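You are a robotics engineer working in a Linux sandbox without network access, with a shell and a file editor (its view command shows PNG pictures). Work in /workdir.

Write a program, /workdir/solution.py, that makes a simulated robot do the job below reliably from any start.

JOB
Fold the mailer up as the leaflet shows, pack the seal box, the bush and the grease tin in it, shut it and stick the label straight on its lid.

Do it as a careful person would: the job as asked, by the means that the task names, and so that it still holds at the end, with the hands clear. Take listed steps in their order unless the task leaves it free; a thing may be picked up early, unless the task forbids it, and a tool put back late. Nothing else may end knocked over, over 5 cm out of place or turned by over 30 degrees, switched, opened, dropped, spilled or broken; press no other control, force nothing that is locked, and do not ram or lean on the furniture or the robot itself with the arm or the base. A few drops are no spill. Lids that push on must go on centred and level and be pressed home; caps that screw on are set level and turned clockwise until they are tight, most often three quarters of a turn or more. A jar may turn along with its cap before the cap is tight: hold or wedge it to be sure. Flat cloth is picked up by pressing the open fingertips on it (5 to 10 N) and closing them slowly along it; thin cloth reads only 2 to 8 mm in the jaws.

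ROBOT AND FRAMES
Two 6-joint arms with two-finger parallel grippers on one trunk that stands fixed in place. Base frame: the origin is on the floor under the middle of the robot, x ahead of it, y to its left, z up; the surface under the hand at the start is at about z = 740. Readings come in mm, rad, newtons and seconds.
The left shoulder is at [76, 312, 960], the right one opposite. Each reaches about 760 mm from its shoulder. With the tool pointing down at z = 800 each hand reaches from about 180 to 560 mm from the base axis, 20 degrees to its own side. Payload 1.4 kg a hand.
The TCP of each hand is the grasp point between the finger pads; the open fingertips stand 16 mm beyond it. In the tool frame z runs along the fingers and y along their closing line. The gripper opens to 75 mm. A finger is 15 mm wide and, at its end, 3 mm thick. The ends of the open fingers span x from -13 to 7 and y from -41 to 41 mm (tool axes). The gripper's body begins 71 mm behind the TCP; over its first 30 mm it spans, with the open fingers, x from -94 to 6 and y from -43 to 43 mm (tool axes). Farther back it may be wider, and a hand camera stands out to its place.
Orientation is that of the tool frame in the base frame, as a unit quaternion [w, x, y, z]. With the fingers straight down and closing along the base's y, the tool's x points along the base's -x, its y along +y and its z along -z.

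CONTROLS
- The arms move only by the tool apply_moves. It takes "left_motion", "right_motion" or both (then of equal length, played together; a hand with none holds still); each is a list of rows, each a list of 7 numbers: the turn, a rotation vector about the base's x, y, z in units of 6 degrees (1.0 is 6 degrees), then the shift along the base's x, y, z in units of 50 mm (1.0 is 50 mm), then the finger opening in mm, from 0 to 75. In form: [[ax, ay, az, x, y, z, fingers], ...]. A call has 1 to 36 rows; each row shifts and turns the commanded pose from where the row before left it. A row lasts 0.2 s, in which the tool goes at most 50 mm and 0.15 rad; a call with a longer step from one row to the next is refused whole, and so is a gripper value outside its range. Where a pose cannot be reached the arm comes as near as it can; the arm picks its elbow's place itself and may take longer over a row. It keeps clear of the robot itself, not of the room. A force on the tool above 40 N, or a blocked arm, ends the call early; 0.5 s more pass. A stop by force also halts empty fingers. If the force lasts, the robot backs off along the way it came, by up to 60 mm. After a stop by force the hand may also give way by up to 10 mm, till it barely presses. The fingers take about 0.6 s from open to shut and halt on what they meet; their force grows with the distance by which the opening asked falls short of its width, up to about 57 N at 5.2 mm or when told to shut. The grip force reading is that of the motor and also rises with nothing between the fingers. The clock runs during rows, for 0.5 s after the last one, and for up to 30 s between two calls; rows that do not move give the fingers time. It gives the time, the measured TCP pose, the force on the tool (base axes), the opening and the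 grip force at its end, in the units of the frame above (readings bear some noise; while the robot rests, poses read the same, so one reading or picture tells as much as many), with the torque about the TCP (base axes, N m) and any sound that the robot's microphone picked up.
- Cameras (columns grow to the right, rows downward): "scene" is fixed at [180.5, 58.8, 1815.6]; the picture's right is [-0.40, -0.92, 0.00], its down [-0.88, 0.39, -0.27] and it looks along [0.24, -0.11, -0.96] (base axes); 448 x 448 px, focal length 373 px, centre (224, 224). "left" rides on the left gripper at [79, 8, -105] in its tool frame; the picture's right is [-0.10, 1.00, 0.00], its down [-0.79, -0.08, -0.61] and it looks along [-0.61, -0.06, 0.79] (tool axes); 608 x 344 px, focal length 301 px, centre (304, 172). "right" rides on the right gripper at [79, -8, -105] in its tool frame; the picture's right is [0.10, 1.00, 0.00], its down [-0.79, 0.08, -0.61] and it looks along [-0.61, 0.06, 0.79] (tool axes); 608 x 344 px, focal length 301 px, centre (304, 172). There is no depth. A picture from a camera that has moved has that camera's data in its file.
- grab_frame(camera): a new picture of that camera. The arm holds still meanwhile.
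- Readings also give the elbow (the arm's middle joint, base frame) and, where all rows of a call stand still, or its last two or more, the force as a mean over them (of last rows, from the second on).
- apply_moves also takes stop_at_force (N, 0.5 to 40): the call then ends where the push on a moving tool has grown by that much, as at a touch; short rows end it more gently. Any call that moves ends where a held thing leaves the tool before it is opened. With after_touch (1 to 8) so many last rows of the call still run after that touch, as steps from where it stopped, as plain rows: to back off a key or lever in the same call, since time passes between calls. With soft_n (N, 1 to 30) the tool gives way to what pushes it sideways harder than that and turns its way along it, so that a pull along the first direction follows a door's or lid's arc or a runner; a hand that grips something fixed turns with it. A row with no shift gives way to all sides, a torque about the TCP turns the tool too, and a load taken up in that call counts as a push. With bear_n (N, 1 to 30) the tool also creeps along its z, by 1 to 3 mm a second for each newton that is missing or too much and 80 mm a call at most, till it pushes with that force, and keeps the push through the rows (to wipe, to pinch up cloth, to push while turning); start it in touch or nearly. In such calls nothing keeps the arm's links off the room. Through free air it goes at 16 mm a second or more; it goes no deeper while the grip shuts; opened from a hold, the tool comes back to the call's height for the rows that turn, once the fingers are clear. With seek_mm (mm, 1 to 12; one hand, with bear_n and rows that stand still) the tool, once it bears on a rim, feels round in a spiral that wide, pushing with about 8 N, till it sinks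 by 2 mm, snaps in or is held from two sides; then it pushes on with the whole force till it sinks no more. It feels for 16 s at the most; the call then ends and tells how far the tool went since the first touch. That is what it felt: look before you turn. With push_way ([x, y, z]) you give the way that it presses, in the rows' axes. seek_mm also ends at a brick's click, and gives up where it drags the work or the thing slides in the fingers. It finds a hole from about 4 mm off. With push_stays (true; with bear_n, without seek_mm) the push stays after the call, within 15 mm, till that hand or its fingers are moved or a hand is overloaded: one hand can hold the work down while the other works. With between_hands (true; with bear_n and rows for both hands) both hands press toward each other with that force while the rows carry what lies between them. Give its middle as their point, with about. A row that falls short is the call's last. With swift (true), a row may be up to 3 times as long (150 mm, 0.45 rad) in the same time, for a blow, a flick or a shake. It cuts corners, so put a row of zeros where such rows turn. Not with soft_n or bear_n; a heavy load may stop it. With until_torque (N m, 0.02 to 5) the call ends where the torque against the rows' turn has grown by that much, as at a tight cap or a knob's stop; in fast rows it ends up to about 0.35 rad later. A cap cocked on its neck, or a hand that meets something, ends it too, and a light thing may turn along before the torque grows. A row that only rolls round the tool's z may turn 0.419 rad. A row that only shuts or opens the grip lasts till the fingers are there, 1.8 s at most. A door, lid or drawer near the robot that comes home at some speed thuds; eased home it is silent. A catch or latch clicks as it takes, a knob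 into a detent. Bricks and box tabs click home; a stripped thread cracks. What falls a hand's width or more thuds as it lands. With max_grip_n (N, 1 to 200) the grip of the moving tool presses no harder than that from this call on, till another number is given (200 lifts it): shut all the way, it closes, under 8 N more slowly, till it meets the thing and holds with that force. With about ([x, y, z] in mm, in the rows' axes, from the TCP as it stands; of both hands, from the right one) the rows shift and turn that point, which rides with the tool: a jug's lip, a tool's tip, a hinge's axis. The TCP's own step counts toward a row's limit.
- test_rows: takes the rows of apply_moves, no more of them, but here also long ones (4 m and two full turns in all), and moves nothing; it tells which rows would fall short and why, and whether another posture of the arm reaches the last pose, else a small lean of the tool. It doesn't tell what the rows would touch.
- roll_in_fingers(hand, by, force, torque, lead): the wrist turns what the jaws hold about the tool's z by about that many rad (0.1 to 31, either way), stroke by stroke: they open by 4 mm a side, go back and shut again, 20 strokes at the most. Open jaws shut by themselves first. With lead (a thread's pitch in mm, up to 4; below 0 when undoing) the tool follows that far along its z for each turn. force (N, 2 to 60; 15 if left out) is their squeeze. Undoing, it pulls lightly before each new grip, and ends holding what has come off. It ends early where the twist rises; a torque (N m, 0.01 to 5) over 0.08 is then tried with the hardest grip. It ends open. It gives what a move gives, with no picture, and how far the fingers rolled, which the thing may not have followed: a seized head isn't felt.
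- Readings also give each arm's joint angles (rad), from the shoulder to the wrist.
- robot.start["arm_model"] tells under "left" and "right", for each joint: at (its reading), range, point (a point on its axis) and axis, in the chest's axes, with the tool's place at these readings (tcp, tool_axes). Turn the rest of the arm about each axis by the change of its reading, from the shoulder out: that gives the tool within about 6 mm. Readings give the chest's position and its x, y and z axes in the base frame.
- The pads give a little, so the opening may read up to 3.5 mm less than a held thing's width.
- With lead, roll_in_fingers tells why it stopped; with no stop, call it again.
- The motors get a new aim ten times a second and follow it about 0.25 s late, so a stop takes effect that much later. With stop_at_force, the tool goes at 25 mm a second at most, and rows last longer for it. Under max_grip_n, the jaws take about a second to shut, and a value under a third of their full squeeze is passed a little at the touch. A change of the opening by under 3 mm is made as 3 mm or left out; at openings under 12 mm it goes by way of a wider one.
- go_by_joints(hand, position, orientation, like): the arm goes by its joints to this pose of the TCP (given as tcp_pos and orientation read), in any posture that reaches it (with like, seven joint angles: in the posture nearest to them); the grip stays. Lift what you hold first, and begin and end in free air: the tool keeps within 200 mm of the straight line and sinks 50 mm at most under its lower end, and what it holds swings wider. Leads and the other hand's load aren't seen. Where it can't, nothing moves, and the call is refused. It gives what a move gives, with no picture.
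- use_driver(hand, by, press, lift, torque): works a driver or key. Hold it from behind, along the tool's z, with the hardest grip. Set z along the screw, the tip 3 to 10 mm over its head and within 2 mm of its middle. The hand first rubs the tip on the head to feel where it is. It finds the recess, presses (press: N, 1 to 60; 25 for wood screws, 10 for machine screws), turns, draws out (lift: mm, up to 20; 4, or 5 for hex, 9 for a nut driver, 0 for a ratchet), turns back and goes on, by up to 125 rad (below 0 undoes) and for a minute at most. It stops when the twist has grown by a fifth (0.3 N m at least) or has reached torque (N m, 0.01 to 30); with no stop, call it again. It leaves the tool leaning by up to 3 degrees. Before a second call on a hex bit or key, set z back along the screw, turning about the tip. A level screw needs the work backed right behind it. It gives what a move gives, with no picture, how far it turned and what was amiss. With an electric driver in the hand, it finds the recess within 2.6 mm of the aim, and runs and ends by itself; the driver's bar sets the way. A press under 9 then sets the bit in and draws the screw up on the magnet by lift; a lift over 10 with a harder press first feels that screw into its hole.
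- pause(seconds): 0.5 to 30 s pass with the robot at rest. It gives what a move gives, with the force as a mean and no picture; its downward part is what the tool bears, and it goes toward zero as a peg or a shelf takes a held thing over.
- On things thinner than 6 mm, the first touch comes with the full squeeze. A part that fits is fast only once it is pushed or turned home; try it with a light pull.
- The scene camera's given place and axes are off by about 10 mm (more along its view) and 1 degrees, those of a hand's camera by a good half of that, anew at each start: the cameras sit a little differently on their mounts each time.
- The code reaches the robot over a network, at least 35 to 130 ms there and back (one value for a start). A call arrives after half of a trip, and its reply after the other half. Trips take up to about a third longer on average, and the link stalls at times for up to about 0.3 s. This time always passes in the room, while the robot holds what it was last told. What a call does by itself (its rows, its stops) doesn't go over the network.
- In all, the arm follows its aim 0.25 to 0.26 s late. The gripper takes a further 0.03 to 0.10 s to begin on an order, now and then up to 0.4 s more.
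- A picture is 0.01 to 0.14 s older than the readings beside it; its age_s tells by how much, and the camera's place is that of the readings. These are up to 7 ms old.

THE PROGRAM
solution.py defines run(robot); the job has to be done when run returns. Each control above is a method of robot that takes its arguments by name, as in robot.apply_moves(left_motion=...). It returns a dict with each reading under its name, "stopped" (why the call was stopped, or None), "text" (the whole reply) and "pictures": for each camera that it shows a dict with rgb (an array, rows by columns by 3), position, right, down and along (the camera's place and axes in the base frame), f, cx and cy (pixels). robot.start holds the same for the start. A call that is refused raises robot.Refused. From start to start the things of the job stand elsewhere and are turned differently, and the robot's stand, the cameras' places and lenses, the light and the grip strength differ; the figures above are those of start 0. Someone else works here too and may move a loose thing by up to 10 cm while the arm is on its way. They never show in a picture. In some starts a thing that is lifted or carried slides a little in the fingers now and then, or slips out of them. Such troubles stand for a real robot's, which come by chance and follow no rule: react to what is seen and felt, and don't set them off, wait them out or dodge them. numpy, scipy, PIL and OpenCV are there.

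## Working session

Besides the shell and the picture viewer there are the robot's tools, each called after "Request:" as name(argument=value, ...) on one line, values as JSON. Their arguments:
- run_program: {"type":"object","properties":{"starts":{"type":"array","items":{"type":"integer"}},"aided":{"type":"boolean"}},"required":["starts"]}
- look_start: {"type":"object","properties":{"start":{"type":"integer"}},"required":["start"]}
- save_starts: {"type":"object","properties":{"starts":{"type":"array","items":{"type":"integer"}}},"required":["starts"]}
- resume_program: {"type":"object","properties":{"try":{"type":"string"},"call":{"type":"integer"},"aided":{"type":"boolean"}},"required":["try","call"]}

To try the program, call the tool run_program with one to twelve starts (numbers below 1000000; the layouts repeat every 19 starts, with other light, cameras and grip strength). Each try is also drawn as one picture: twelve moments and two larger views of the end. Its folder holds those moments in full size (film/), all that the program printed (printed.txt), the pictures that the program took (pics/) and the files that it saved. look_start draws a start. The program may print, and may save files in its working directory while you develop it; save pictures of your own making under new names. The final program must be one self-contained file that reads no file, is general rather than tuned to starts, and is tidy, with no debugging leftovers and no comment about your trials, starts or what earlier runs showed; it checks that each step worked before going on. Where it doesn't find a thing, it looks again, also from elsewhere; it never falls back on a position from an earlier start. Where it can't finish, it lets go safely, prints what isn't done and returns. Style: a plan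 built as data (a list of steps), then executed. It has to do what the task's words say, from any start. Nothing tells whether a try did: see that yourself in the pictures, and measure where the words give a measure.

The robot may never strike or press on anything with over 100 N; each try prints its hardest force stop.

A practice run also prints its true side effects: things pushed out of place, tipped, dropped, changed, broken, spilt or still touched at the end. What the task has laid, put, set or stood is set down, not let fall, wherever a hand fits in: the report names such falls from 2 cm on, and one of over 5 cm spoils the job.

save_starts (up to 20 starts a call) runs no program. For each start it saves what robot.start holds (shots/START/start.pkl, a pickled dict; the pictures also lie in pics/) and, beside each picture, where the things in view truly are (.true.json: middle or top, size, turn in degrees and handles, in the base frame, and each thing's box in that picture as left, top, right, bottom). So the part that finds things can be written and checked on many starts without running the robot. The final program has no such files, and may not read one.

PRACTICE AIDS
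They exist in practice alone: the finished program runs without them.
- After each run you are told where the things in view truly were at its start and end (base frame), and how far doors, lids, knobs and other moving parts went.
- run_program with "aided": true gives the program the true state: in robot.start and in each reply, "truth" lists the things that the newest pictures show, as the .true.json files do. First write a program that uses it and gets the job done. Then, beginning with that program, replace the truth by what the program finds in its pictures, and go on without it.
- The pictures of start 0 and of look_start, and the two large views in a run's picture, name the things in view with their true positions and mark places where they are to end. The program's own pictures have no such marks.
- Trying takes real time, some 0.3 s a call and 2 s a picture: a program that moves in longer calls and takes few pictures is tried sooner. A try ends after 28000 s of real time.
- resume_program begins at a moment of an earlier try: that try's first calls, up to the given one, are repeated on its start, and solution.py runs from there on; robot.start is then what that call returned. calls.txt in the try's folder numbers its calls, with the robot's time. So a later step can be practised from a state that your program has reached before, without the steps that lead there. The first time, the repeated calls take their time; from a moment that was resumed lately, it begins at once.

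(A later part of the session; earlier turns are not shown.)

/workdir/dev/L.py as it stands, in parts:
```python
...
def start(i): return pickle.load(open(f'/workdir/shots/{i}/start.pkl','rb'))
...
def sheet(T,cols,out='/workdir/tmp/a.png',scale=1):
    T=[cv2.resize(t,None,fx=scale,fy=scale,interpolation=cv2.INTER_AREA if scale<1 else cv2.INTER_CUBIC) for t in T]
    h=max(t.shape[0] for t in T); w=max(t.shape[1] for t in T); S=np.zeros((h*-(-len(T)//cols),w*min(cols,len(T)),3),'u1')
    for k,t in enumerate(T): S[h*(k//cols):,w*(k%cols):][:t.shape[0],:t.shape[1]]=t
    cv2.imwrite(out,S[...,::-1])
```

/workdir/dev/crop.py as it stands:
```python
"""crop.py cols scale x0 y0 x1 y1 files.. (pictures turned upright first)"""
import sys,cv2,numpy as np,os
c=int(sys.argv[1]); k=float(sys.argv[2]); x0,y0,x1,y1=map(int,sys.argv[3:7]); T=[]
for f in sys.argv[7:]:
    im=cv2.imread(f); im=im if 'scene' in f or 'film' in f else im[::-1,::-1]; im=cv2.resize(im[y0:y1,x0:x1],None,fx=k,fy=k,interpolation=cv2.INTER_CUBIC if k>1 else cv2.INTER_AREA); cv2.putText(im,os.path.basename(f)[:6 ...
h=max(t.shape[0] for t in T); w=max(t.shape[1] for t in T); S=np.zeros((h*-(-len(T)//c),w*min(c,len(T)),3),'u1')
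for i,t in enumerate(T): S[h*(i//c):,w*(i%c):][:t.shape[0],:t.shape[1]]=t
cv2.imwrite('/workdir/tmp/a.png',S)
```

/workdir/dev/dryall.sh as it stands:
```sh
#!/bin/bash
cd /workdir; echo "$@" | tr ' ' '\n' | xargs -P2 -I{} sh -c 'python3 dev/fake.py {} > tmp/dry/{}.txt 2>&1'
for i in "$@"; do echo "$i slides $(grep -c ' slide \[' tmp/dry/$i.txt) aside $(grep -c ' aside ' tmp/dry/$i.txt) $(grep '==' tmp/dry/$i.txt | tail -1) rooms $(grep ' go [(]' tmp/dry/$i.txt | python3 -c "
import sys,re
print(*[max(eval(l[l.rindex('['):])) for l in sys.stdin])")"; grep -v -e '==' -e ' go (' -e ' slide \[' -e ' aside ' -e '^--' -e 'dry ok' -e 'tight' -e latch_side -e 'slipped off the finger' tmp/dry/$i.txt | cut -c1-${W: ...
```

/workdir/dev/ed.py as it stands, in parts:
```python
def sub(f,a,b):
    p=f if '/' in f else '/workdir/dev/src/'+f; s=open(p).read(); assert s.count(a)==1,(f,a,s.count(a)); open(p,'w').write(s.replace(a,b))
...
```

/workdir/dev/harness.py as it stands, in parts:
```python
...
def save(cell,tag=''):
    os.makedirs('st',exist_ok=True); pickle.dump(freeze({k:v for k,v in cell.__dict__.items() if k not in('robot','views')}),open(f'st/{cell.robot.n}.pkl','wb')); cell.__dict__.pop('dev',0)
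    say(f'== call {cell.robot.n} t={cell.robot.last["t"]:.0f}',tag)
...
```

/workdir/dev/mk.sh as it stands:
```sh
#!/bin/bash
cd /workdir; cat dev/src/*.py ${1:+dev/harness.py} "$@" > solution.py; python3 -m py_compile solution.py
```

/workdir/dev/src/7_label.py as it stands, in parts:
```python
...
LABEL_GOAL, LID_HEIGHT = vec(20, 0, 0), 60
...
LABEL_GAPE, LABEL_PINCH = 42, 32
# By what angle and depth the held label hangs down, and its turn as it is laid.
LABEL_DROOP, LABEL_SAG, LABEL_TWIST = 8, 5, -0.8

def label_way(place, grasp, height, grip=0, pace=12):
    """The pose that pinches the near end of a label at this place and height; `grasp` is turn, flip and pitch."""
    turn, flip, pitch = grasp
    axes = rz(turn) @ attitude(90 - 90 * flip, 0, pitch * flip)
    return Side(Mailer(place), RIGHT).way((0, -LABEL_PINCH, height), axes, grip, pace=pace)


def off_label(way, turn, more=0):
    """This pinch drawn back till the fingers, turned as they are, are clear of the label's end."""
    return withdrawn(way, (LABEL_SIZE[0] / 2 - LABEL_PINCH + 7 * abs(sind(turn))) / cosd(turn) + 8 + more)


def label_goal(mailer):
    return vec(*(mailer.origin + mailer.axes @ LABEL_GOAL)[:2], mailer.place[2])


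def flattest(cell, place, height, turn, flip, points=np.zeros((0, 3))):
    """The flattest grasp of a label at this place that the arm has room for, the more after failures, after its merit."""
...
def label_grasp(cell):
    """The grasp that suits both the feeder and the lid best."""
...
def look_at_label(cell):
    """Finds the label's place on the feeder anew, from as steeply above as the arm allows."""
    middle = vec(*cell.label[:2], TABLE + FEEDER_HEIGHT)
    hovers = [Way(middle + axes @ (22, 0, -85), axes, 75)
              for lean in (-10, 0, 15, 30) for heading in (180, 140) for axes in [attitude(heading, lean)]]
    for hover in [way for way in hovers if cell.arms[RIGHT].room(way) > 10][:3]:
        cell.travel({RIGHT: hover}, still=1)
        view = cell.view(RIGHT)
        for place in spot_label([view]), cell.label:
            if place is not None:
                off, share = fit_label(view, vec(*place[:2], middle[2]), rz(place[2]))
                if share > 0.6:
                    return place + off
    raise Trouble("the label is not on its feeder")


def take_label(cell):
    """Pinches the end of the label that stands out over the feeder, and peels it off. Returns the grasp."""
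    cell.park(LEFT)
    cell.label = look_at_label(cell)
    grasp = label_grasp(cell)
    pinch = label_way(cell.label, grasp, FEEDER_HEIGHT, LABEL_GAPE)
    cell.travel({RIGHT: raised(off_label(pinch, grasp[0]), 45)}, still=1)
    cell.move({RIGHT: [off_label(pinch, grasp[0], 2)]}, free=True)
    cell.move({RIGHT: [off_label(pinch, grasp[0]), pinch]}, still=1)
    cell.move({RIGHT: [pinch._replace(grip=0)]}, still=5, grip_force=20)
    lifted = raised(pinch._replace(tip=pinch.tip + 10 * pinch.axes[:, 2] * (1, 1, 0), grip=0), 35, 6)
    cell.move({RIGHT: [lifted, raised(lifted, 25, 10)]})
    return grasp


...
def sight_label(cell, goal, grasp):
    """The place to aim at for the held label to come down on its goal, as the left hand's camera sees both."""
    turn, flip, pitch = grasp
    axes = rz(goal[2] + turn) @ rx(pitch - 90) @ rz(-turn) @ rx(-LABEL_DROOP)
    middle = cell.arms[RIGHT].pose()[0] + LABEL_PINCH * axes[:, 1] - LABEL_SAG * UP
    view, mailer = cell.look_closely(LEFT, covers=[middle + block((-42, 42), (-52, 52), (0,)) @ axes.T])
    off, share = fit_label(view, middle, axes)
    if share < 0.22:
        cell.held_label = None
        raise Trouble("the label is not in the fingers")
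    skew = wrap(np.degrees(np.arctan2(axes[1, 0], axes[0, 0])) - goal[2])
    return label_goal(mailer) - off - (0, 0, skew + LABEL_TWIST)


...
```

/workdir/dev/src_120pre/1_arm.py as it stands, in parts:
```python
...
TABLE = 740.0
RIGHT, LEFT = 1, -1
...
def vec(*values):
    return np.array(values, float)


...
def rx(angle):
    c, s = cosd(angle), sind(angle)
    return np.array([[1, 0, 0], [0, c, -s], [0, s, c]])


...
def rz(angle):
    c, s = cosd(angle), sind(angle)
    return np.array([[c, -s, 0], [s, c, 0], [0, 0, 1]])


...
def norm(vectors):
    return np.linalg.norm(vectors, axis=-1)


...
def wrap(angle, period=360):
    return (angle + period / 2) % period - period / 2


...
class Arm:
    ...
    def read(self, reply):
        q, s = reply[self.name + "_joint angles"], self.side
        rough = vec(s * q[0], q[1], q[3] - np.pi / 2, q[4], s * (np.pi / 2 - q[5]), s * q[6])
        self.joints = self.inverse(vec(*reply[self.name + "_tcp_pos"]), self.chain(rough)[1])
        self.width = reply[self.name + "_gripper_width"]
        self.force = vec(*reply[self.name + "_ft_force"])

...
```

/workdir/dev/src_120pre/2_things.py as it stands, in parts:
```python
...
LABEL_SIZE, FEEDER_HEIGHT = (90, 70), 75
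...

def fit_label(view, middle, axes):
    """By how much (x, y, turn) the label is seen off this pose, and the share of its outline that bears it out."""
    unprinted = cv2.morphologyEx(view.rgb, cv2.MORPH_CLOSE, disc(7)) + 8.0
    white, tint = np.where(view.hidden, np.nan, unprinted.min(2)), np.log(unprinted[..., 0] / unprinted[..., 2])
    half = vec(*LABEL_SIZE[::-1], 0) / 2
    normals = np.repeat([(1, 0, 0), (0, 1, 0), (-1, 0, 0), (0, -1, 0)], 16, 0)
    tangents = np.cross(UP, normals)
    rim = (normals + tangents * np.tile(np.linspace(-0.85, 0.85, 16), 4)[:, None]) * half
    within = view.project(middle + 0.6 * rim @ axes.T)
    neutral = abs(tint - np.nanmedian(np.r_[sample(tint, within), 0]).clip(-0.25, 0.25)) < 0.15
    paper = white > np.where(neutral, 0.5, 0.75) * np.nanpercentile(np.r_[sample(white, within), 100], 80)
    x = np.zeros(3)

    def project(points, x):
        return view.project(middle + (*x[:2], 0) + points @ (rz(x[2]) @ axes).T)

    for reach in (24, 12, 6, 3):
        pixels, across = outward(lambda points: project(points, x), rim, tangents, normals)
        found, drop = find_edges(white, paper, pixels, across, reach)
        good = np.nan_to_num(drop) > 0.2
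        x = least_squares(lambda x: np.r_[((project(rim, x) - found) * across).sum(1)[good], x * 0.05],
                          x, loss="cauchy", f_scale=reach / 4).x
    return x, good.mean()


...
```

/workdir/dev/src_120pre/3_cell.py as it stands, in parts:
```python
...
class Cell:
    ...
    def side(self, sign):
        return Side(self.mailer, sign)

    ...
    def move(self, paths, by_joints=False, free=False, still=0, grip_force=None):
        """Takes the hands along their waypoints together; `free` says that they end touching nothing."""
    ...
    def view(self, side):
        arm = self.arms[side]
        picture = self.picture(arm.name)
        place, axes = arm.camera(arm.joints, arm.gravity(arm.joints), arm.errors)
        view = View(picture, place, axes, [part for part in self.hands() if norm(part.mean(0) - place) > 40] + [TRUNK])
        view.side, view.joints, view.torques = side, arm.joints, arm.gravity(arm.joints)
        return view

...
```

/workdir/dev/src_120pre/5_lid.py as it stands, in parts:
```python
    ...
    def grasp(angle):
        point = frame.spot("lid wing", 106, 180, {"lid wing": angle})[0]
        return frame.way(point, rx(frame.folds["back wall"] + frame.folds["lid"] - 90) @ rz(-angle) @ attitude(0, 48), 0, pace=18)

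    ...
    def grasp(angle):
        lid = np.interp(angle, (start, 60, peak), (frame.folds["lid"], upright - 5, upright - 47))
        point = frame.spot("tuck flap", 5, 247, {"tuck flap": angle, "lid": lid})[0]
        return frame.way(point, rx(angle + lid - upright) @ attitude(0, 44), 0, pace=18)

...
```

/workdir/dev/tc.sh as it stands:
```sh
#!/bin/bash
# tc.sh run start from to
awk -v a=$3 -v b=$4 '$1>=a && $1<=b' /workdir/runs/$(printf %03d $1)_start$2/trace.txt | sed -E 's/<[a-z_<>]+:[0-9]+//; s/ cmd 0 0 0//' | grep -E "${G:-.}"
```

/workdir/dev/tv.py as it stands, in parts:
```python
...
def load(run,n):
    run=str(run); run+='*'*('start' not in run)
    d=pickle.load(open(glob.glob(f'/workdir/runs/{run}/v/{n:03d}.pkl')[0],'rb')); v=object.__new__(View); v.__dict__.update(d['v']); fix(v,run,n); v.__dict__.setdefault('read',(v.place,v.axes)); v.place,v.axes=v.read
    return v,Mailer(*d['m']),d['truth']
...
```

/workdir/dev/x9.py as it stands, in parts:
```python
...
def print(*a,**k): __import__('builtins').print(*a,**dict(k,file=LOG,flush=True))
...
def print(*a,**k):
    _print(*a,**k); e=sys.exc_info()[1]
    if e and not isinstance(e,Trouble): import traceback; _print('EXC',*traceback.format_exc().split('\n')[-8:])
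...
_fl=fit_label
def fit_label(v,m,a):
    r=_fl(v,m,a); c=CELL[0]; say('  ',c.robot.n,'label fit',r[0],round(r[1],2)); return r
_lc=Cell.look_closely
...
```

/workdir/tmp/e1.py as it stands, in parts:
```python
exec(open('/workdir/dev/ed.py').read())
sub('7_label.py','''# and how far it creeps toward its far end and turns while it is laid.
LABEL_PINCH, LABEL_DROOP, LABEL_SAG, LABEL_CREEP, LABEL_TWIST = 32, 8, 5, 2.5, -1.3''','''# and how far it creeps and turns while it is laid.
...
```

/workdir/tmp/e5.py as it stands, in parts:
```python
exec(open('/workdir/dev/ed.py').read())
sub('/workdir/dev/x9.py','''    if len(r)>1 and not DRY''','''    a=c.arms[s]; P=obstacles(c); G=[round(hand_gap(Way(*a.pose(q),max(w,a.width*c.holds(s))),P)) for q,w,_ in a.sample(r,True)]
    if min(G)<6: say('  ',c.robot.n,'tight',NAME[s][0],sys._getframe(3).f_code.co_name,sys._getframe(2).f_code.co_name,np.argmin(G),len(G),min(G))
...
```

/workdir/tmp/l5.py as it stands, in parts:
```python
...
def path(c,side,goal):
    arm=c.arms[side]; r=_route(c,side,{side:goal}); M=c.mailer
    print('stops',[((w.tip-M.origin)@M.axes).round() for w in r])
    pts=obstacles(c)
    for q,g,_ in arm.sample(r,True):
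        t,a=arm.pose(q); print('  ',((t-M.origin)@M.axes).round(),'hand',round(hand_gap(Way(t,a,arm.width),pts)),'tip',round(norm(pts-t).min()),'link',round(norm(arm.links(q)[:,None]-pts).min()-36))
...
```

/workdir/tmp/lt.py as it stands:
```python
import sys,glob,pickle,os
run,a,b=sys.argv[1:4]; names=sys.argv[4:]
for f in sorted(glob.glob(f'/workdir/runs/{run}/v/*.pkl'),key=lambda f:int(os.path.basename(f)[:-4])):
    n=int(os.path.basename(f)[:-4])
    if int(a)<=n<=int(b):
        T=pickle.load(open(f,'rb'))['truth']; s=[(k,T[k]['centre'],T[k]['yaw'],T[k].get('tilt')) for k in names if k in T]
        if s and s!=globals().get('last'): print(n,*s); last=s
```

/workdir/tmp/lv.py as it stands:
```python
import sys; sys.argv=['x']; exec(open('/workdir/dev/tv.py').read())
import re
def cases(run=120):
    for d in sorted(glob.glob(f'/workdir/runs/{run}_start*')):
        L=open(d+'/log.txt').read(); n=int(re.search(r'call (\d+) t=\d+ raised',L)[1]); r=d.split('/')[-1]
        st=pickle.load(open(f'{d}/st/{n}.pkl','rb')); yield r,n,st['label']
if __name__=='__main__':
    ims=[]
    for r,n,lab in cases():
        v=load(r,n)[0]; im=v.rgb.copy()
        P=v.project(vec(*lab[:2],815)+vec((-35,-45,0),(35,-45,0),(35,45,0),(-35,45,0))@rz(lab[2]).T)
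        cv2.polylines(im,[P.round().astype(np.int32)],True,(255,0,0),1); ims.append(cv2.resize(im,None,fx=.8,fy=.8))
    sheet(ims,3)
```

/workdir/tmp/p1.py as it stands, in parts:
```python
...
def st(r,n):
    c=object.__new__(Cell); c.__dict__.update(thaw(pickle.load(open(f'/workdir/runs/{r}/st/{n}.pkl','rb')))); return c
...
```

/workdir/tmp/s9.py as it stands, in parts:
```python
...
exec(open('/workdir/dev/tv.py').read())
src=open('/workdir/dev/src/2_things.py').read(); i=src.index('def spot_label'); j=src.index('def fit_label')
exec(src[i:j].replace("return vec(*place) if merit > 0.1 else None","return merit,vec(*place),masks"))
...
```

View /workdir/tmp/a.png

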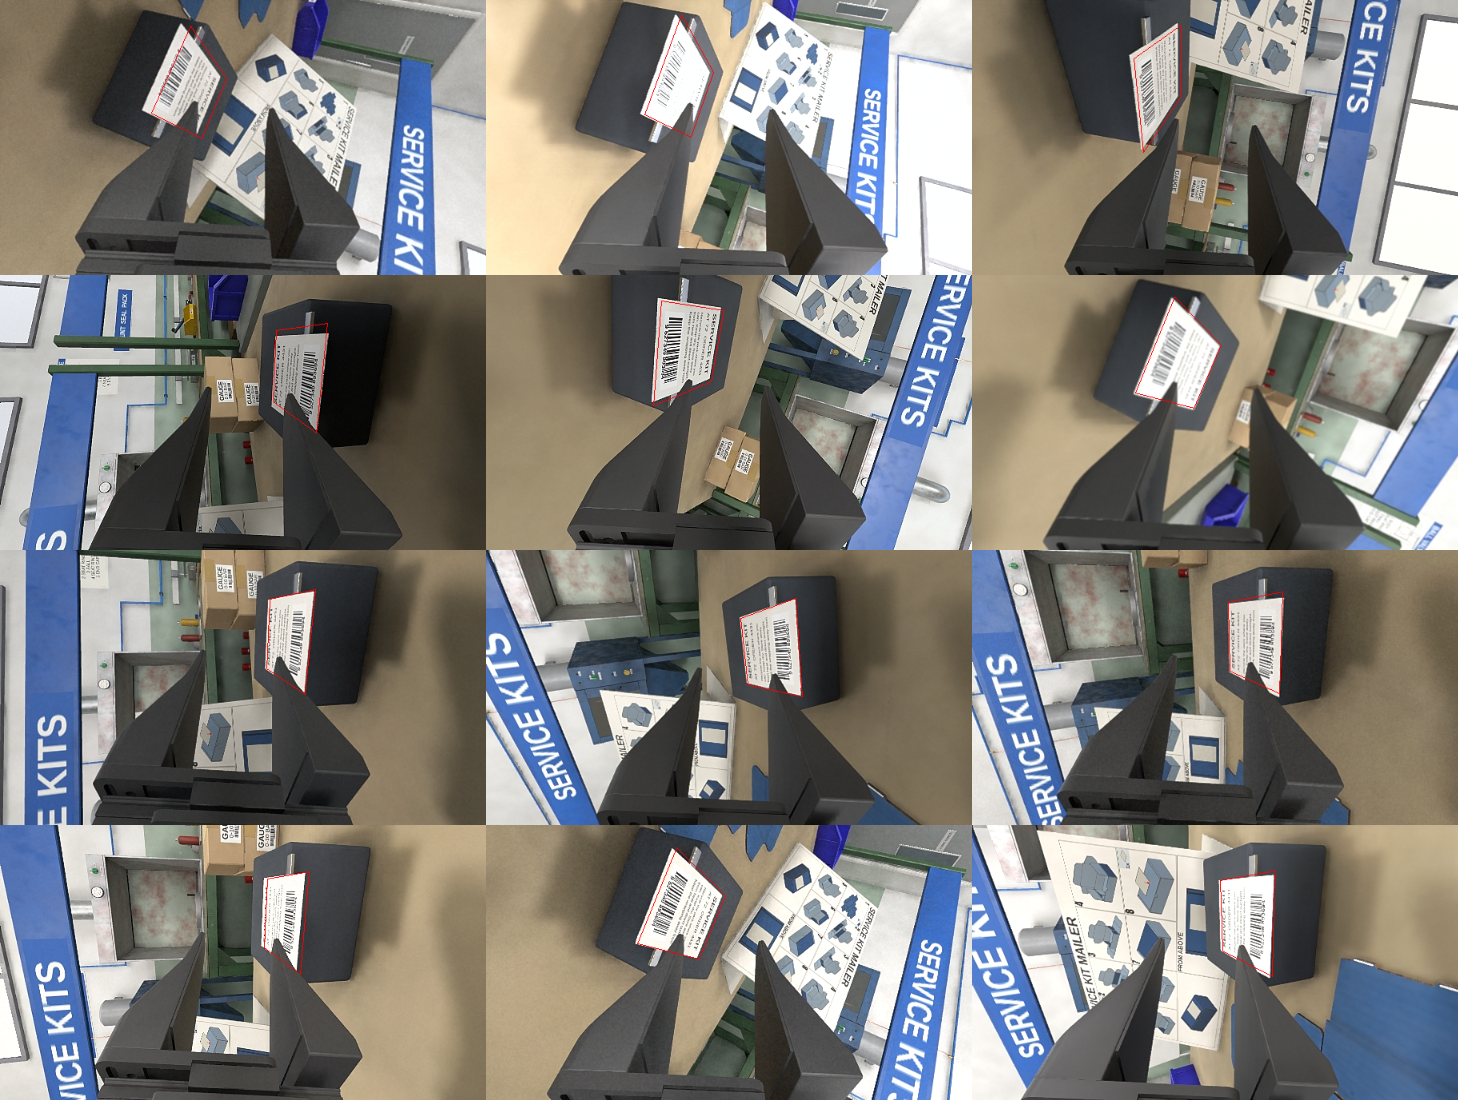

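```bash
cd /workdir && cat > tmp/e.py <<'EOF'
exec(open('dev/ed.py').read())
sub('2_things.py','''def fit_label(view, middle, axes):
    """By how much (x, y, turn) the label is seen off this pose, and the share of its outline that bears it out."""''','''def fit_label(view, middle, axes, any_height=False):
    """By how much (x, y, turn, z) the label is seen off this pose, and the share of its outline that bears it out."""''')
sub('2_things.py','''    x = np.zeros(3)

    def project(points, x):
        return view.project(middle + (*x[:2], 0) + points''','''    x = np.zeros(4)

    def project(points, x):
        return view.project(middle + (*x[:2], x[3] * any_height) + points''')
sub('7_label.py','return place + off\n','return place + off[:3]\n')
sub('7_label.py','label_goal(mailer) - off - (0','label_goal(mailer) - off[:3] - (0')
sub('/workdir/dev/x9.py','''def fit_label(v,m,a):
    r=_fl(v,m,a)''','''def fit_label(v,m,a,**k):
    r=_fl(v,m,a,**k)''')
EOF
python3 tmp/e.py; cat dev/L.py | head; dev/mk.sh dev/x9.py; cat > tmp/lv2.py <<'EOF'
__name__='x'; exec(open('/workdir/tmp/lv.py').read())
ims=[]
for r,n,lab in cases():
    out=[]
    for k in (n,n+3):
        v=load(r,k)[0]; o,s=fit_label(v,vec(*lab[:2],815),rz(lab[2]),any_height=True); out+=[np.r_[o[:2]@rz(lab[2])[:2,:2],o[3],o[2]].round(1),round(s,2)]
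        im=v.rgb.copy(); P=v.project(vec(*lab[:2],815)+o[[0,1,3]]+vec((-35,-45,0),(35,-45,0),(35,45,0),(-35,45,0))@rz(lab[2]+o[2]).T)
        cv2.polylines(im,[P.round().astype(np.int32)],True,(255,0,0),1); ims.append(cv2.resize(im[:250,130:480],None,fx=.7,fy=.7))
    print(r,*out)
sheet(ims,6)
EOF
python3 tmp/lv2.py
```

```text
import glob,pickle,json,time,sys
for f in sorted(glob.glob('/workdir/dev/src/*.py')): exec(compile(open(f).read(),f,'exec'))
np.set_printoptions(precision=1,suppress=True,linewidth=200)
def start(i): return pickle.load(open(f'/workdir/shots/{i}/start.pkl','rb'))
def truth(i):
    tr={}
    for c in('left','right','scene'):
        for t in json.load(open(f'/workdir/shots/{i}/pics/000_{c}.true.json'))['things']: tr[t['name']]=t
    return tr
def sheet(T,cols,out='/workdir/tmp/a.png',scale=1):
120_start112 [ 0.6 -2.8 -6.5  0.4] 0.73 [-1.4 -1.5 -6.   0.5] 0.91
120_start124 [ 0.7 -0.6 -3.1  0. ] 0.67 [-0.6 -0.5 -2.6  0.2] 0.88
120_start125 [-1.6 -0.4 -2.1  0.6] 0.95 [-7.9 -7.7 -0.6  2.2] 0.81
120_start127 [-5.4 -8.3  4.  -0.4] 0.7 [-4.2 -6.6 -0.7 -0.6] 1.0
120_start128 [-1.5  1.6 -3.6  0.4] 0.83 [-2.   0.2 -2.1  0.8] 0.89
120_start130 [ 2.2 -3.4  1.2  0.6] 0.81 [-0.3 -2.6 -0.6  0.5] 0.83
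120_start133 [-0.9 -4.6  3.4 -0.5] 0.69 [ 0.7 -2.6  0.8 -0.7] 0.97
120_start134 [ 0.8  0.1  0.8 -1.1] 0.84 [ 2.3  0.9 -0.6 -1.1] 0.86
120_start135 [-2.6 -2.2  1.1 -1.4] 0.78 [-2.   0.3 -0.6 -1.3] 0.92
120_start138 [ 0.3 -2.4  4.3 -0.8] 0.7 [ 2.5 -0.4  2.2 -0.7] 0.98
120_start139 [ 0.7  0.4 -3.2  0.3] 0.83 [ 0.2  1.2 -2.1  0.5] 0.83
120_start140 [-1.1 -2.9  3.1 -1.5] 0.8 [-2.3 -1.5  0.6 -1.5] 1.0
```

View /workdir/tmp/a.png

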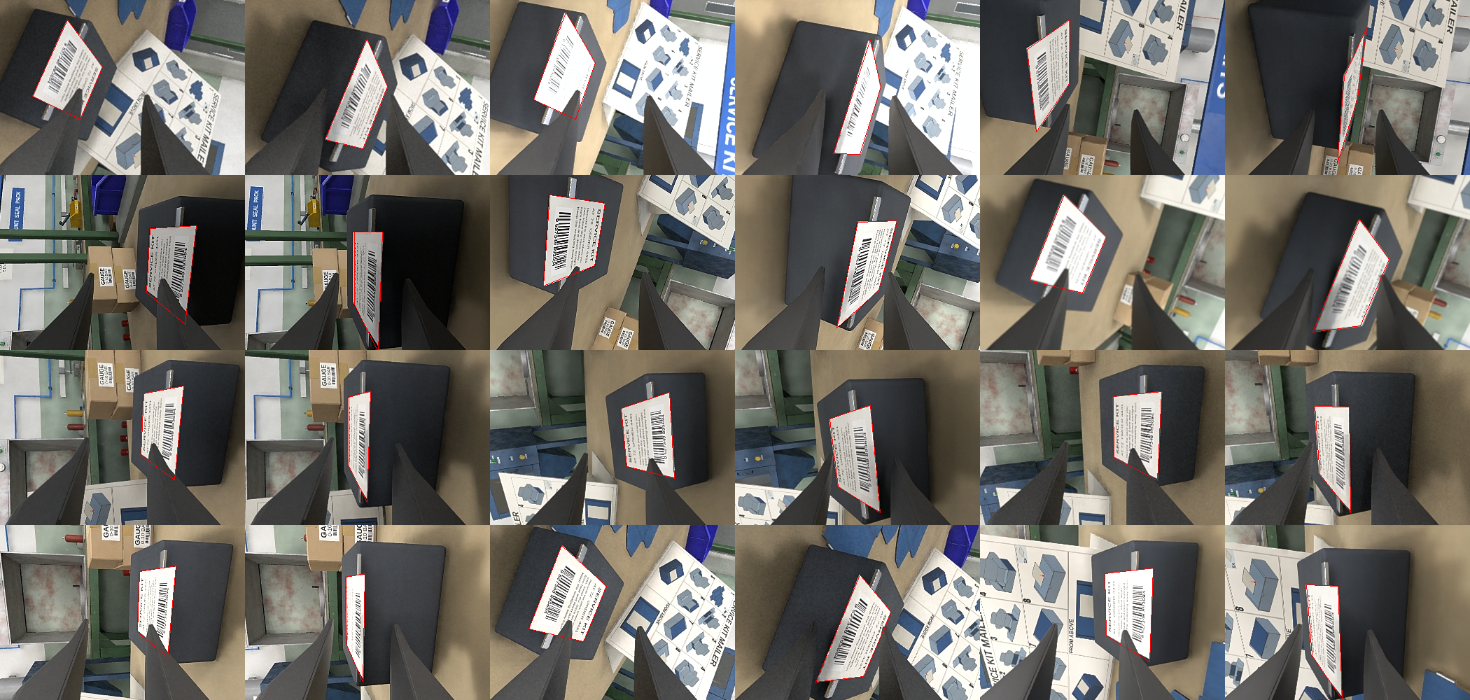

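```bash
cd /workdir && cat > tmp/e.py <<'EOF'
exec(open('dev/ed.py').read())
sub('7_label.py','''45)}, still=1)
    cell.move({RIGHT: [off_label(pinch, grasp[0], 2)]}, free=True)''','''45)}, still=1)
    off, share = fit_label(cell.view(RIGHT), vec(*cell.label[:2], TABLE + FEEDER_HEIGHT), rz(cell.label[2]), any_height=True)
    if share > 0.5 and norm(off) < 18:
        pinch = label_way(cell.label + off[:3], grasp, FEEDER_HEIGHT + off[3] - 1, LABEL_GAPE)
    cell.move({RIGHT: [off_label(pinch, grasp[0], 2)]}, free=True)''')
EOF
python3 tmp/e.py; for r in 112 114 119; do python3 dev/lb.py $r | cut -c1-110; done; grep -n "label fit\|lid fit" runs/119_start135/log.txt | tail -8 | cut -c1-150; python3 tmp/lt.py 119_start135 560 900 'label' 'mailer' | tail -16| cut -c1-200
```

```text
112_start100 [18.2  5.6 -1. ] 2.2 3 91.5
112_start101 [21.2 -3.5 -1. ] 0.1 3 91.5
112_start108 [20.5  0.7 -1. ] 0.1 3 91.5
112_start111 [18.3 -2.9 -1. ] -0.5 3 91.5
112_start112 [24.9 -5.7 -1. ] 0.8 3 91.5
112_start94 [23.7  3.2  0. ] 0.1 2 90.9
112_start95 [15.9  7.3 -1. ] 0.9 3 91.5
112_start96 [22.  -0.6 -1. ] 3.5 3 91.5
112_start97 [12.6  0.7 -1. ] 3.9 3 91.5
112_start98 [19.5 -0.5 -1. ] 1.2 3 91.5
112_start99 [21.1  1.8 -1. ] 0.8 3 91.5
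114_start117 [16.1  1.3 -1. ] -0.2 3 91.5
114_start120 [16.5 -1.8 -1. ] 0.4 3 91.5
114_start121 [19.8  0.7 -1. ] 0.8 3 91.5
114_start122 [14.9 -0.1 -1. ] 1.9 3 91.5
114_start123 [21.8  1.8 -1. ] -1.2 3 91.5
114_start124 [15.9 -2.1 -1. ] -1.2 2 91.2
114_start125 [21.7 -4.2 -1. ] 0.2 3 91.5
114_start127 [18.8  2.4 -1. ] -0.2 3 91.5
114_start128 [19.3 -2.9 -1. ] -0.8 3 91.5
114_start129 [18.5  0.8  0. ] -0.5 3 91.5
119_start132 [17.9  4.8 -1. ] -0.2 3 91.5
119_start133 [16.9 -0.6 -1. ] -1.1 2 91.5
119_start134 [20.3  1.6 -1. ] -0.5 2 91.5
119_start135 [17.5 -0.2 -1. ] 6.1 2 91.3
119_start136 [22.   4.3 -1. ] 1.5 3 91.5
119_start137 [17.3 -0.2 -1. ] -0.5 3 91.5
119_start138 [22.3  0.7 -1. ] -0.8 2 91.5
119_start141 [15.2  2.7 -1. ] 2.2 3 91.5
119_start142 [21.4 -0.4 -1. ] 0.2 2 91.5
119_start143 [15.7 -3.1 -1. ] -2.2 3 91.5
116:   678 label fit [-0.7  0.1  1.4] 0.98
119:   687 lid fit [ 1.2  0.7 -0.4] [-0.  -0.   0.3] [341. 391.]
120:   687 label fit [ 3.7 -0.  -1.9] 0.73
121:   703 lid fit [ 0.9  2.4 -0.3] [-0.  -0.1 -1.6] [455. 515.]
122:   703 label fit [0.2 3.5 5.3] 1.0
125:   723 lid fit [-0.   2.2 -0.4] [ 0.  -0.1 -1.9] [464. 518.]
126:   723 label fit [0.2 3.8 5.6] 1.0
566 ('label', [466.0, -234.0, 815.0], -88.0, 0) ('mailer', [424.0, 71.0, 741.0], -78.0, 0)
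601 ('label', [466.0, -234.0, 815.0], -88.0, 0) ('mailer', [427.0, 69.0, 741.0], -77.0, 0)
602 ('mailer', [427.0, 69.0, 741.0], -77.0, 0)
605 ('label', [466.0, -234.0, 815.0], -88.0, 0) ('mailer', [427.0, 69.0, 741.0], -77.0, 0)
626 ('label', [466.0, -234.0, 815.0], -88.0, 0) ('mailer', [430.0, 71.0, 741.0], -78.0, 0)
627 ('mailer', [430.0, 71.0, 741.0], -78.0, 0)
630 ('label', [466.0, -234.0, 815.0], -88.0, 0) ('mailer', [430.0, 71.0, 741.0], -78.0, 0)
638 ('label', [466.0, -234.0, 815.0], -88.0, 0) ('mailer', [429.0, 72.0, 742.0], -77.0, 0)
652 ('label', [466.0, -234.0, 815.0], -88.0, 0) ('mailer', [422.0, 69.0, 741.0], -77.0, 0)
663 ('label', [466.0, -234.0, 815.0], -88.0, 0) ('mailer', [422.0, 72.0, 741.0], -77.0, 0)
669 ('label', [466.0, -234.0, 815.0], -88.0, 0) ('mailer', [417.0, 72.0, 741.0], -76.0, 0)
674 ('label', [466.0, -234.0, 815.0], -88.0, 0)
687 ('label', [438.0, 54.0, 849.0], -81.0, 41)
695 ('label', [422.0, 55.0, 801.0], -70.0, 2)
715 ('label', [422.0, 55.0, 800.0], -70.0, 2)
```

```bash
cd /workdir && dev/tc.sh 119 135 683 695 | cut -c1-160; for s in 112_start96 112_start97 119_start141 119_start143 112_start100 114_start122; do n=$(grep "label fit" runs/$s/log.txt | tail -3 | head -1 | awk '{print $1}'); echo $s $n; dev/tc.sh ${s%_*} ${s#*start} $n $((n+4)) | grep -i " r at" | cut -c1-100; done; ls runs/119_start135/v | grep -E "^(68|69|70).*png" | tr '\n' ' '; python3 dev/crop.py 2 1.4 60 0 560 344 runs/119_start135/v/687_left.png runs/119_start135/v/703_left.png
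```

```text
683 take_label:11 R at 311 -55 135 err 1 1 0 F 0 0 2 w 0 g 40
684 travel:11 R at 27 -12 158 err -1 0 0 F 1 1 -1 w 0 g 41
685 lay_label:12 R at 28 -12 132 err 0 1 1 F 0 0 0 w 0 g 40
686 travel:11 L at -67 71 149 err 0 -2 1 F 1 1 0 w 74 g 0
688 lay_label:15 R at 29 -14 125 err 1 0 -4 F 1 0 0 w 0 g 40
689 lay_label:16 R at 22 -33 73 err 0 1 8 F 0 1 -2 w 0 g 40
690 lay_label:17 L at 20 24 68 err 0 2 6 cmd 0 0 -7 F 5 4 -14 w 21 g 0
691 lay_label:21 R at 17 -49 131 err -1 0 0 F -1 1 2 w 16 g 0
691 lay_label:21 l at 20 23 65 err 0 1 3 cmd 0 0 -7 F 1 0 -10 w 21 g 0
692 let_go:1 L at 19 21 123 err -1 -1 1 F 0 1 0 w 22 g 0
693 travel:11 R at 403 -234 190 err -1 1 0 F 1 2 1 w 0 g 40
693 travel:11 L at -338 -67 189 err -1 0 -1 F 0 -1 1 w 0 g 37
694 travel:11 R at 151 -83 215 err 1 2 0 F 0 -1 0 w 75 g 0
694 travel:11 L at -149 -84 217 err 1 1 2 F 0 1 0 w 75 g 0
112_start96 704
705 lay_label:15 R at 27 -26 114 err 2 1 -2 F 1 -1 0 w 0 g 20
706 lay_label:16 R at 22 -35 71 err 2 2 6 F 1 2 -3 w 0 g 20
708 lay_label:21 R at 14 -50 126 err 1 2 0 F -1 0 0 w 16 g 0
112_start97 685
686 lay_label:15 R at 20 -13 125 err -1 -1 -3 F -1 1 1 w 0 g 51
687 lay_label:16 R at 14 -30 72 err 0 2 7 F 1 1 -2 w 0 g 51
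689 lay_label:21 R at 11 -43 129 err 1 1 0 F 2 -1 1 w 16 g 0
119_start141 761
762 lay_label:15 R at 19 -15 121 err -1 0 -1 F 0 0 1 w 0 g 23
763 lay_label:16 R at 15 -27 70 err 1 3 5 F 0 0 -1 w 0 g 24
765 lay_label:21 R at 9 -46 128 err 0 1 -1 F 3 -2 2 w 16 g 0
119_start143 719
720 lay_label:15 R at 17 -32 103 err 2 0 -2 F 0 -1 2 w 0 g 31
721 lay_label:16 R at 18 -36 68 err -1 0 3 F 0 1 0 w 0 g 31
723 lay_label:21 R at 38 -59 126 err 0 0 0 F 0 -1 1 w 16 g 0
112_start100 720
721 lay_label:15 R at 20 -24 111 err -1 0 -1 F 0 0 0 w 0 g 22
722 lay_label:16 R at 18 -33 69 err 0 1 4 F 0 1 -2 w 0 g 22
724 lay_label:21 R at 14 -50 125 err 1 0 0 F 2 -2 2 w 16 g 0
114_start122 761
762 lay_label:15 R at 22 -20 115 err 0 -1 -4 F 0 -1 0 w 0 g 53
763 lay_label:16 R at 16 -31 69 err -1 0 4 F -3 1 -2 w 0 g 52
765 lay_label:21 R at 12 -49 131 err 1 0 3 F 0 -1 1 w 16 g 0
687_left.png 695_right.png 696_left.png 698_right.png 699_left.png 700_scene.png 703_left.png 
```

View /workdir/tmp/a.png

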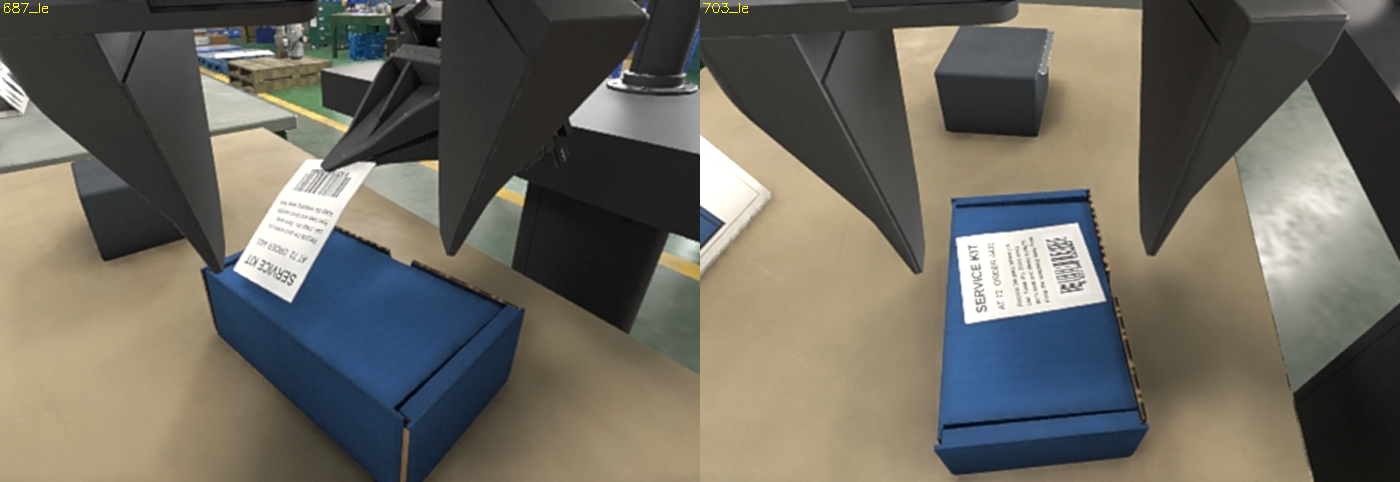

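```bash
cd /workdir && cat tmp/p1.py | head -20; cat dev/lb.py | head -20
```

```text
import sys; sys.argv=['x']
exec(open('/workdir/solution.py').read())
from builtins import print
np.set_printoptions(suppress=True,precision=2,linewidth=200)
def st(r,n):
    c=object.__new__(Cell); c.__dict__.update(thaw(pickle.load(open(f'/workdir/runs/{r}/st/{n}.pkl','rb')))); return c
def tg(p): return np.maximum(TRUNK_ZONES[:, 0] - p[:,None], p[:,None] - TRUNK_ZONES[:, 1]).clip(0)
def rep(tag,arm,w):
    q=arm.joints_for(w.tip,w.axes); q=q+arm.wind_up(q,w.load); _,_,P,D=arm.chain(q); L=arm.links(q)
    print(tag,'q',q,'room',round(arm.room(w)),'\n  elbow',P[2].round(),'w1',P[3].round(),'w2',P[4].round(),'D4',D[4],'\n  link gaps',norm(tg(L)).min(1).round(), norm(tg(L)).argmin(1))
if __name__=='__main__':
  c=st('084_start4',640); g=label_grasp(c); print(g, c.label)
  m,g=flattest(c,label_goal(c.mailer),LID_HEIGHT,*g[:2]); print(m,g)
  a=c.arms[RIGHT]; w=label_way(label_goal(c.mailer),g,65); rep('lay',a,w); w2=withdrawn(raised(w,8),22); rep('clear',a,w2); rep('up',a,raised(w2,45))
  f=c.side(RIGHT); rep('at657',a,w._replace(tip=f.origin+f.turn@vec(22,-42,76)))
  c=st('084_start6',851); g=label_grasp(c); print(g,c.label); a=c.arms[RIGHT]; p=label_way(c.label,g,FEEDER_HEIGHT,26)
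  for k in (24,11,0): rep(f'pinch-{k}',a,withdrawn(p,k))
"""lb.py run.. : the label's true place on the lid"""
import sys,os; R=sys.argv[1:]; sys.argv=['x']
exec(open('/workdir/dev/tv.py').read())
for d in [d for r in R for d in sorted(glob.glob(f'/workdir/runs/{r}_*'))]:
    T={}
    for f in sorted(glob.glob(d+'/v/*.pkl'),key=lambda f:int(os.path.basename(f)[:-4]))[-60:]: T.update(pickle.load(open(f,'rb'))['truth'])
    if 'label' in T and 'mailer lid' in T and T['label']['centre'][2]<805:
        a,b=vec(*T['mailer right wall top']['centre']),vec(*T['mailer left wall top']['centre']); yaw=np.degrees(np.arctan2(*(a-b)[1::-1]))
        print(os.path.basename(d),((T['label']['centre']-(a+b)/2)@rz(yaw)).round(1),round(T['label']['yaw']-yaw,1),T['label'].get('tilt'),T['mailer lid']['now'])
```

```bash
cd /workdir && dev/mk.sh dev/x9.py; cat > tmp/lr.py <<'EOF'
__name__='x'; exec(open('/workdir/tmp/p1.py').read())
import glob,re
LABEL_GAPE=26; rows=[]
for d in [d for r in (108,110,112,114,119) for d in sorted(glob.glob(f'/workdir/runs/{r}_*'))]:
    T={}; r=os.path.basename(d)
    for f in sorted(glob.glob(d+'/v/*.pkl'),key=lambda f:int(os.path.basename(f)[:-4]))[-60:]: T.update(pickle.load(open(f,'rb'))['truth'])
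    if not('label' in T and 'mailer lid' in T and T['label']['centre'][2]<805): continue
    a,b=vec(*T['mailer right wall top']['centre']),vec(*T['mailer left wall top']['centre']); yaw=np.degrees(np.arctan2(*(a-b)[1::-1])); pos=(T['label']['centre']-(a+b)/2)@rz(yaw); err=T['label']['yaw']-yaw
    L=open(d+'/log.txt').read(); m=re.search(r'call (\d+) t=\d+ lay the label on the lid ok',L)
    if not m: continue
    c=st(r,int(m[1])); c.failures=[]; g=label_grasp(c); g2=flattest(c,label_goal(c.mailer),LID_HEIGHT,*g[:2])[1]; turn,flip,pitch=g2
    axes = rz(turn) @ rx(pitch - 90) @ rz(-turn) @ rx(-LABEL_DROOP); skew=np.degrees(np.arctan2(axes[1,0],axes[0,0]))
    F=re.findall(r'label fit \[(.*?)\] (\S+)',L[:m.start()]); off=vec(*F[-2][0].split()); fin=vec(*F[-1][0].split())
    rows.append((turn,flip,g[2],pitch,skew,*off,float(F[-2][1]),pos[0]-20,pos[1],err,fin[2],int(r.split('start')[1])))
rows=np.array(sorted(rows,key=lambda r:r[4])); np.save('/workdir/tmp/lr.npy',rows); np.set_printoptions(precision=1)
print('turn flip p0 p skew off(x y t) share du dv err seen start')
for r in rows: print(' '.join(f'{x:.1f}'.rstrip('0').rstrip('.') for x in r))
EOF
OMP_NUM_THREADS=1 python3 tmp/lr.py
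```

```text
turn flip p0 p skew off(x y t) share du dv err seen start
-22.5 1 70 55 -3.8 -2.9 -12.4 -0.1 0.7 -7.4 0.7 3.9 3.5 97
-22.5 1 70 55 -3.8 3.7 -0 -1.9 0.7 -2.5 -0.2 6.1 5.3 135
-22.5 1 67 58 -3.1 2.8 2 -1.8 0.8 -0.2 0.7 0.8 -0.7 121
-22.5 1 79 61 -2.6 1.3 -6.6 -0.5 0.7 -4.1 7.3 0.9 -0.4 95
-22.5 1 79 61 -2.6 -1 1.7 1.1 0.7 -0.5 -0.5 1.2 0.2 98
-22.5 1 79 61 -2.6 1.5 -2.6 -0.5 0.8 -4.8 2.7 2.2 1 141
-30 1 67 64 -2.6 2.8 -3.6 -1.1 0.8 2 -0.6 3.5 2.3 96
-22.5 1 79 64 -2.1 2.4 2.5 -0.2 0.7 -3.9 1.3 -0.2 -1 117
-22.5 1 79 64 -2.1 1 0.6 0.1 0.8 -5.1 -0.1 1.9 1 122
-22.5 1 79 64 -2.1 2.8 0.9 -0.7 0.8 -3.1 -0.6 -1.1 -2 133
-22.5 1 73 64 -2.1 6.8 1.8 -0.4 0.8 1.4 -0.4 0.2 -1.1 142
-22.5 1 79 67 -1.6 6.2 -1.7 -0.4 0.7 -1.8 5.6 2.2 0.8 100
-22.5 1 79 67 -1.6 1.4 3.6 0.4 0.8 3.7 3.2 0.1 -1.5 94
-30 1 67 70 -1.5 5.2 -3 -1.2 0.7 0.3 1.6 -0.5 -1.6 134
-22.5 1 79 70 -1.2 7.3 -3.4 -0.9 0.8 1.1 1.8 0.8 0.2 99
-22.5 1 73 70 -1.2 1.7 1.4 -0.3 0.7 1.8 1.8 -1.2 -2 123
-22.5 1 79 70 -1.2 4.3 9 0 0.8 -2.1 4.8 -0.2 -0.6 132
-22.5 1 79 70 -1.2 6.6 -2.8 -0.4 0.7 -2.7 -0.2 -0.5 -1.6 137
-22.5 1 79 70 -1.2 3.4 -1.5 -0.5 0.7 2.3 0.7 -0.8 -1.6 138
-22.5 1 79 73 -0.9 5.8 13 -0.8 0.8 2 4.3 1.5 0.8 136
-15 1 79 70 -0.9 6 6.2 0.3 0.8 -1.5 0.8 -0.5 -0.8 129
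-22.5 1 79 76 -0.6 2.6 8.3 0.5 0.8 0.5 0.7 0.1 -0.7 108
-22.5 1 79 79 -0.4 3.7 10.6 0.3 0.7 -1.2 2.4 -0.2 -0.1 127
0 -1 79 55 0 4.5 1 0.9 0.7 1.7 -4.2 0.2 -1.3 125
45 -1 70 76 0.9 4.7 1.2 3 0.8 -4.3 -3.1 -2.2 -3 143
37.5 -1 58 73 1.2 14.9 7.3 -4.3 0.6 -3.5 -1.8 0.4 -0.7 120
45 -1 64 73 1.3 2.6 1.6 2.3 0.8 4.9 -5.7 0.8 0.6 112
45 -1 70 73 1.3 3.5 -0.6 1.2 0.6 -4.1 -2.1 -1.2 -1.2 124
15 -1 64 64 1.5 3.6 2.9 2.6 0.8 -0.7 -2.9 -0.8 -2 128
37.5 -1 58 70 1.7 4.5 0.6 4.7 0.8 1.2 -3.5 0.1 -1.2 101
37.5 -1 58 70 1.7 -0.5 0.7 2.4 0.8 -1.7 -2.9 -0.5 -2.2 111
```

```bash
cd /workdir && python3 - <<'EOF'
import numpy as np
np.set_printoptions(precision=2,suppress=True)
R=np.load('tmp/lr.npy'); turn,flip,p0,p,skew,ox,oy,ot,sh,du,dv,err,seen,st=R.T; one=np.ones(len(R))
for y,yn in (err,'err'),((err+seen)/2,'mean'),(du,'du'),(dv,'dv'):
  print(yn,y.mean().round(2),y.std().round(2))
  for names in (['skew'],['skew','ot'],['skew','flip'],['skew','ot','flip'],['skew*abs(skew)'],['flip']):
    A=np.c_[one,np.array([eval(n) for n in names]).T]; c=np.linalg.lstsq(A,y,rcond=None)[0]; r=y-A@c; print('  ',names,c,r.std().round(2),abs(r).max().round(1))
EOF
```

```text
err 0.54 1.67
   ['skew'] [-0.14 -0.63] 1.34 3.9
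   ['skew', 'ot'] [-0.11 -0.61 -0.04] 1.34 3.9
   ['skew', 'flip'] [-0.17 -1.2  -1.2 ] 1.22 3.0
   ['skew', 'ot', 'flip'] [-0.1  -1.16 -0.1  -1.24] 1.21 2.9
   ['skew*abs(skew)'] [-0.25 -0.29] 1.13 2.3
   ['flip'] [0.24 0.64] 1.57 5.3
mean 0.08 1.67
   ['skew'] [-0.59 -0.62] 1.36 4.0
   ['skew', 'ot'] [-0.55 -0.6  -0.05] 1.35 3.9
   ['skew', 'flip'] [-0.62 -1.13 -1.08] 1.26 3.2
   ['skew', 'ot', 'flip'] [-0.55 -1.09 -0.09 -1.11] 1.26 3.1
   ['skew*abs(skew)'] [-0.7  -0.28] 1.15 2.4
   ['flip'] [-0.23  0.66] 1.57 5.3
du -1.05 2.83
   ['skew'] [-0.6   0.41] 2.76 5.2
   ['skew', 'ot'] [-0.65  0.37  0.06] 2.76 5.3
   ['skew', 'flip'] [-0.56  1.22  1.7 ] 2.65 5.6
   ['skew', 'ot', 'flip'] [-0.66  1.16  0.14  1.76] 2.64 5.5
   ['skew*abs(skew)'] [-0.41  0.23] 2.65 4.9
   ['flip'] [-0.97 -0.16] 2.83 6.2
dv 0.38 2.88
   ['skew'] [-0.73 -1.02] 2.39 5.4
   ['skew', 'ot'] [-0.46 -0.82 -0.35] 2.34 5.5
   ['skew', 'flip'] [-0.64  0.51  3.24] 1.87 6.0
   ['skew', 'ot', 'flip'] [-0.48  0.59 -0.21  3.15] 1.84 6.1
   ['skew*abs(skew)'] [-0.25 -0.23] 2.71 6.1
   ['flip'] [-0.81  2.46] 1.91 5.7
```

```bash
cd /workdir && cat > tmp/e.py <<'EOF'
exec(open('dev/ed.py').read())
sub('7_label.py','''    skew = wrap(np.degrees(np.arctan2(axes[1, 0], axes[0, 0])) - goal[2])
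    return label_goal(mailer) - off[:3] - (0, 0, skew + LABEL_TWIST)''','''    return label_goal(mailer) - off[:3] - (0, 0, LABEL_TWIST * (flip > 0))''')
sub('7_label.py','''# By what angle and depth the held label hangs down, and its turn as it is laid.
LABEL_DROOP, LABEL_SAG, LABEL_TWIST = 8, 5, -0.8''','''# By what angle and depth the held label hangs down, and its turn as it is laid with the camera on the outer side.
LABEL_DROOP, LABEL_SAG, LABEL_TWIST = 8, 5, -1.6''')
EOF
python3 tmp/e.py; dev/mk.sh dev/x9.py; grep -n "fit_label" dev/dry.py | head; sed -i 's/fit_label=lambda \*a:(np.zeros(3)/fit_label=lambda *a,**k:(np.zeros(4)/' dev/dry.py;  grep -n "fit_label" dev/dry.py | head -3
```

```text
45:def fit_label(*a): return np.zeros(3),1
45:def fit_label(*a): return np.zeros(3),1
```

```bash
cd /workdir && sed -i 's/def fit_label(\*a): return np.zeros(3),1/def fit_label(*a,**k): return np.zeros(4),1/' dev/dry.py && sed -i "s/as it is laid with the camera on the outer side\./as it is laid with the hand's camera on its right./" dev/src/7_label.py && dev/mk.sh dev/x9.py && OMP_NUM_THREADS=1 FAST=1 N=2 dev/dryall.sh 6 16 2>&1 | tail -6 | cut -c1-200; dev/mk.sh dev/x9.py; cp -r dev/src dev/src_121
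```

```text
6 slides 7 aside 5 == call 583 t=1119 press the label on straight ok rooms 46 31 34 32 31 11 35 24 29 26 29 60 20 36 95 79 83 24 36 29 30 44 28
16 slides 4 aside 2 == call 522 t=1017 press the label on straight ok rooms 21 41 22 25 25 16 49 35 43 25 41 37 52 67 95 95 68 15 26 33 36 43 28
```

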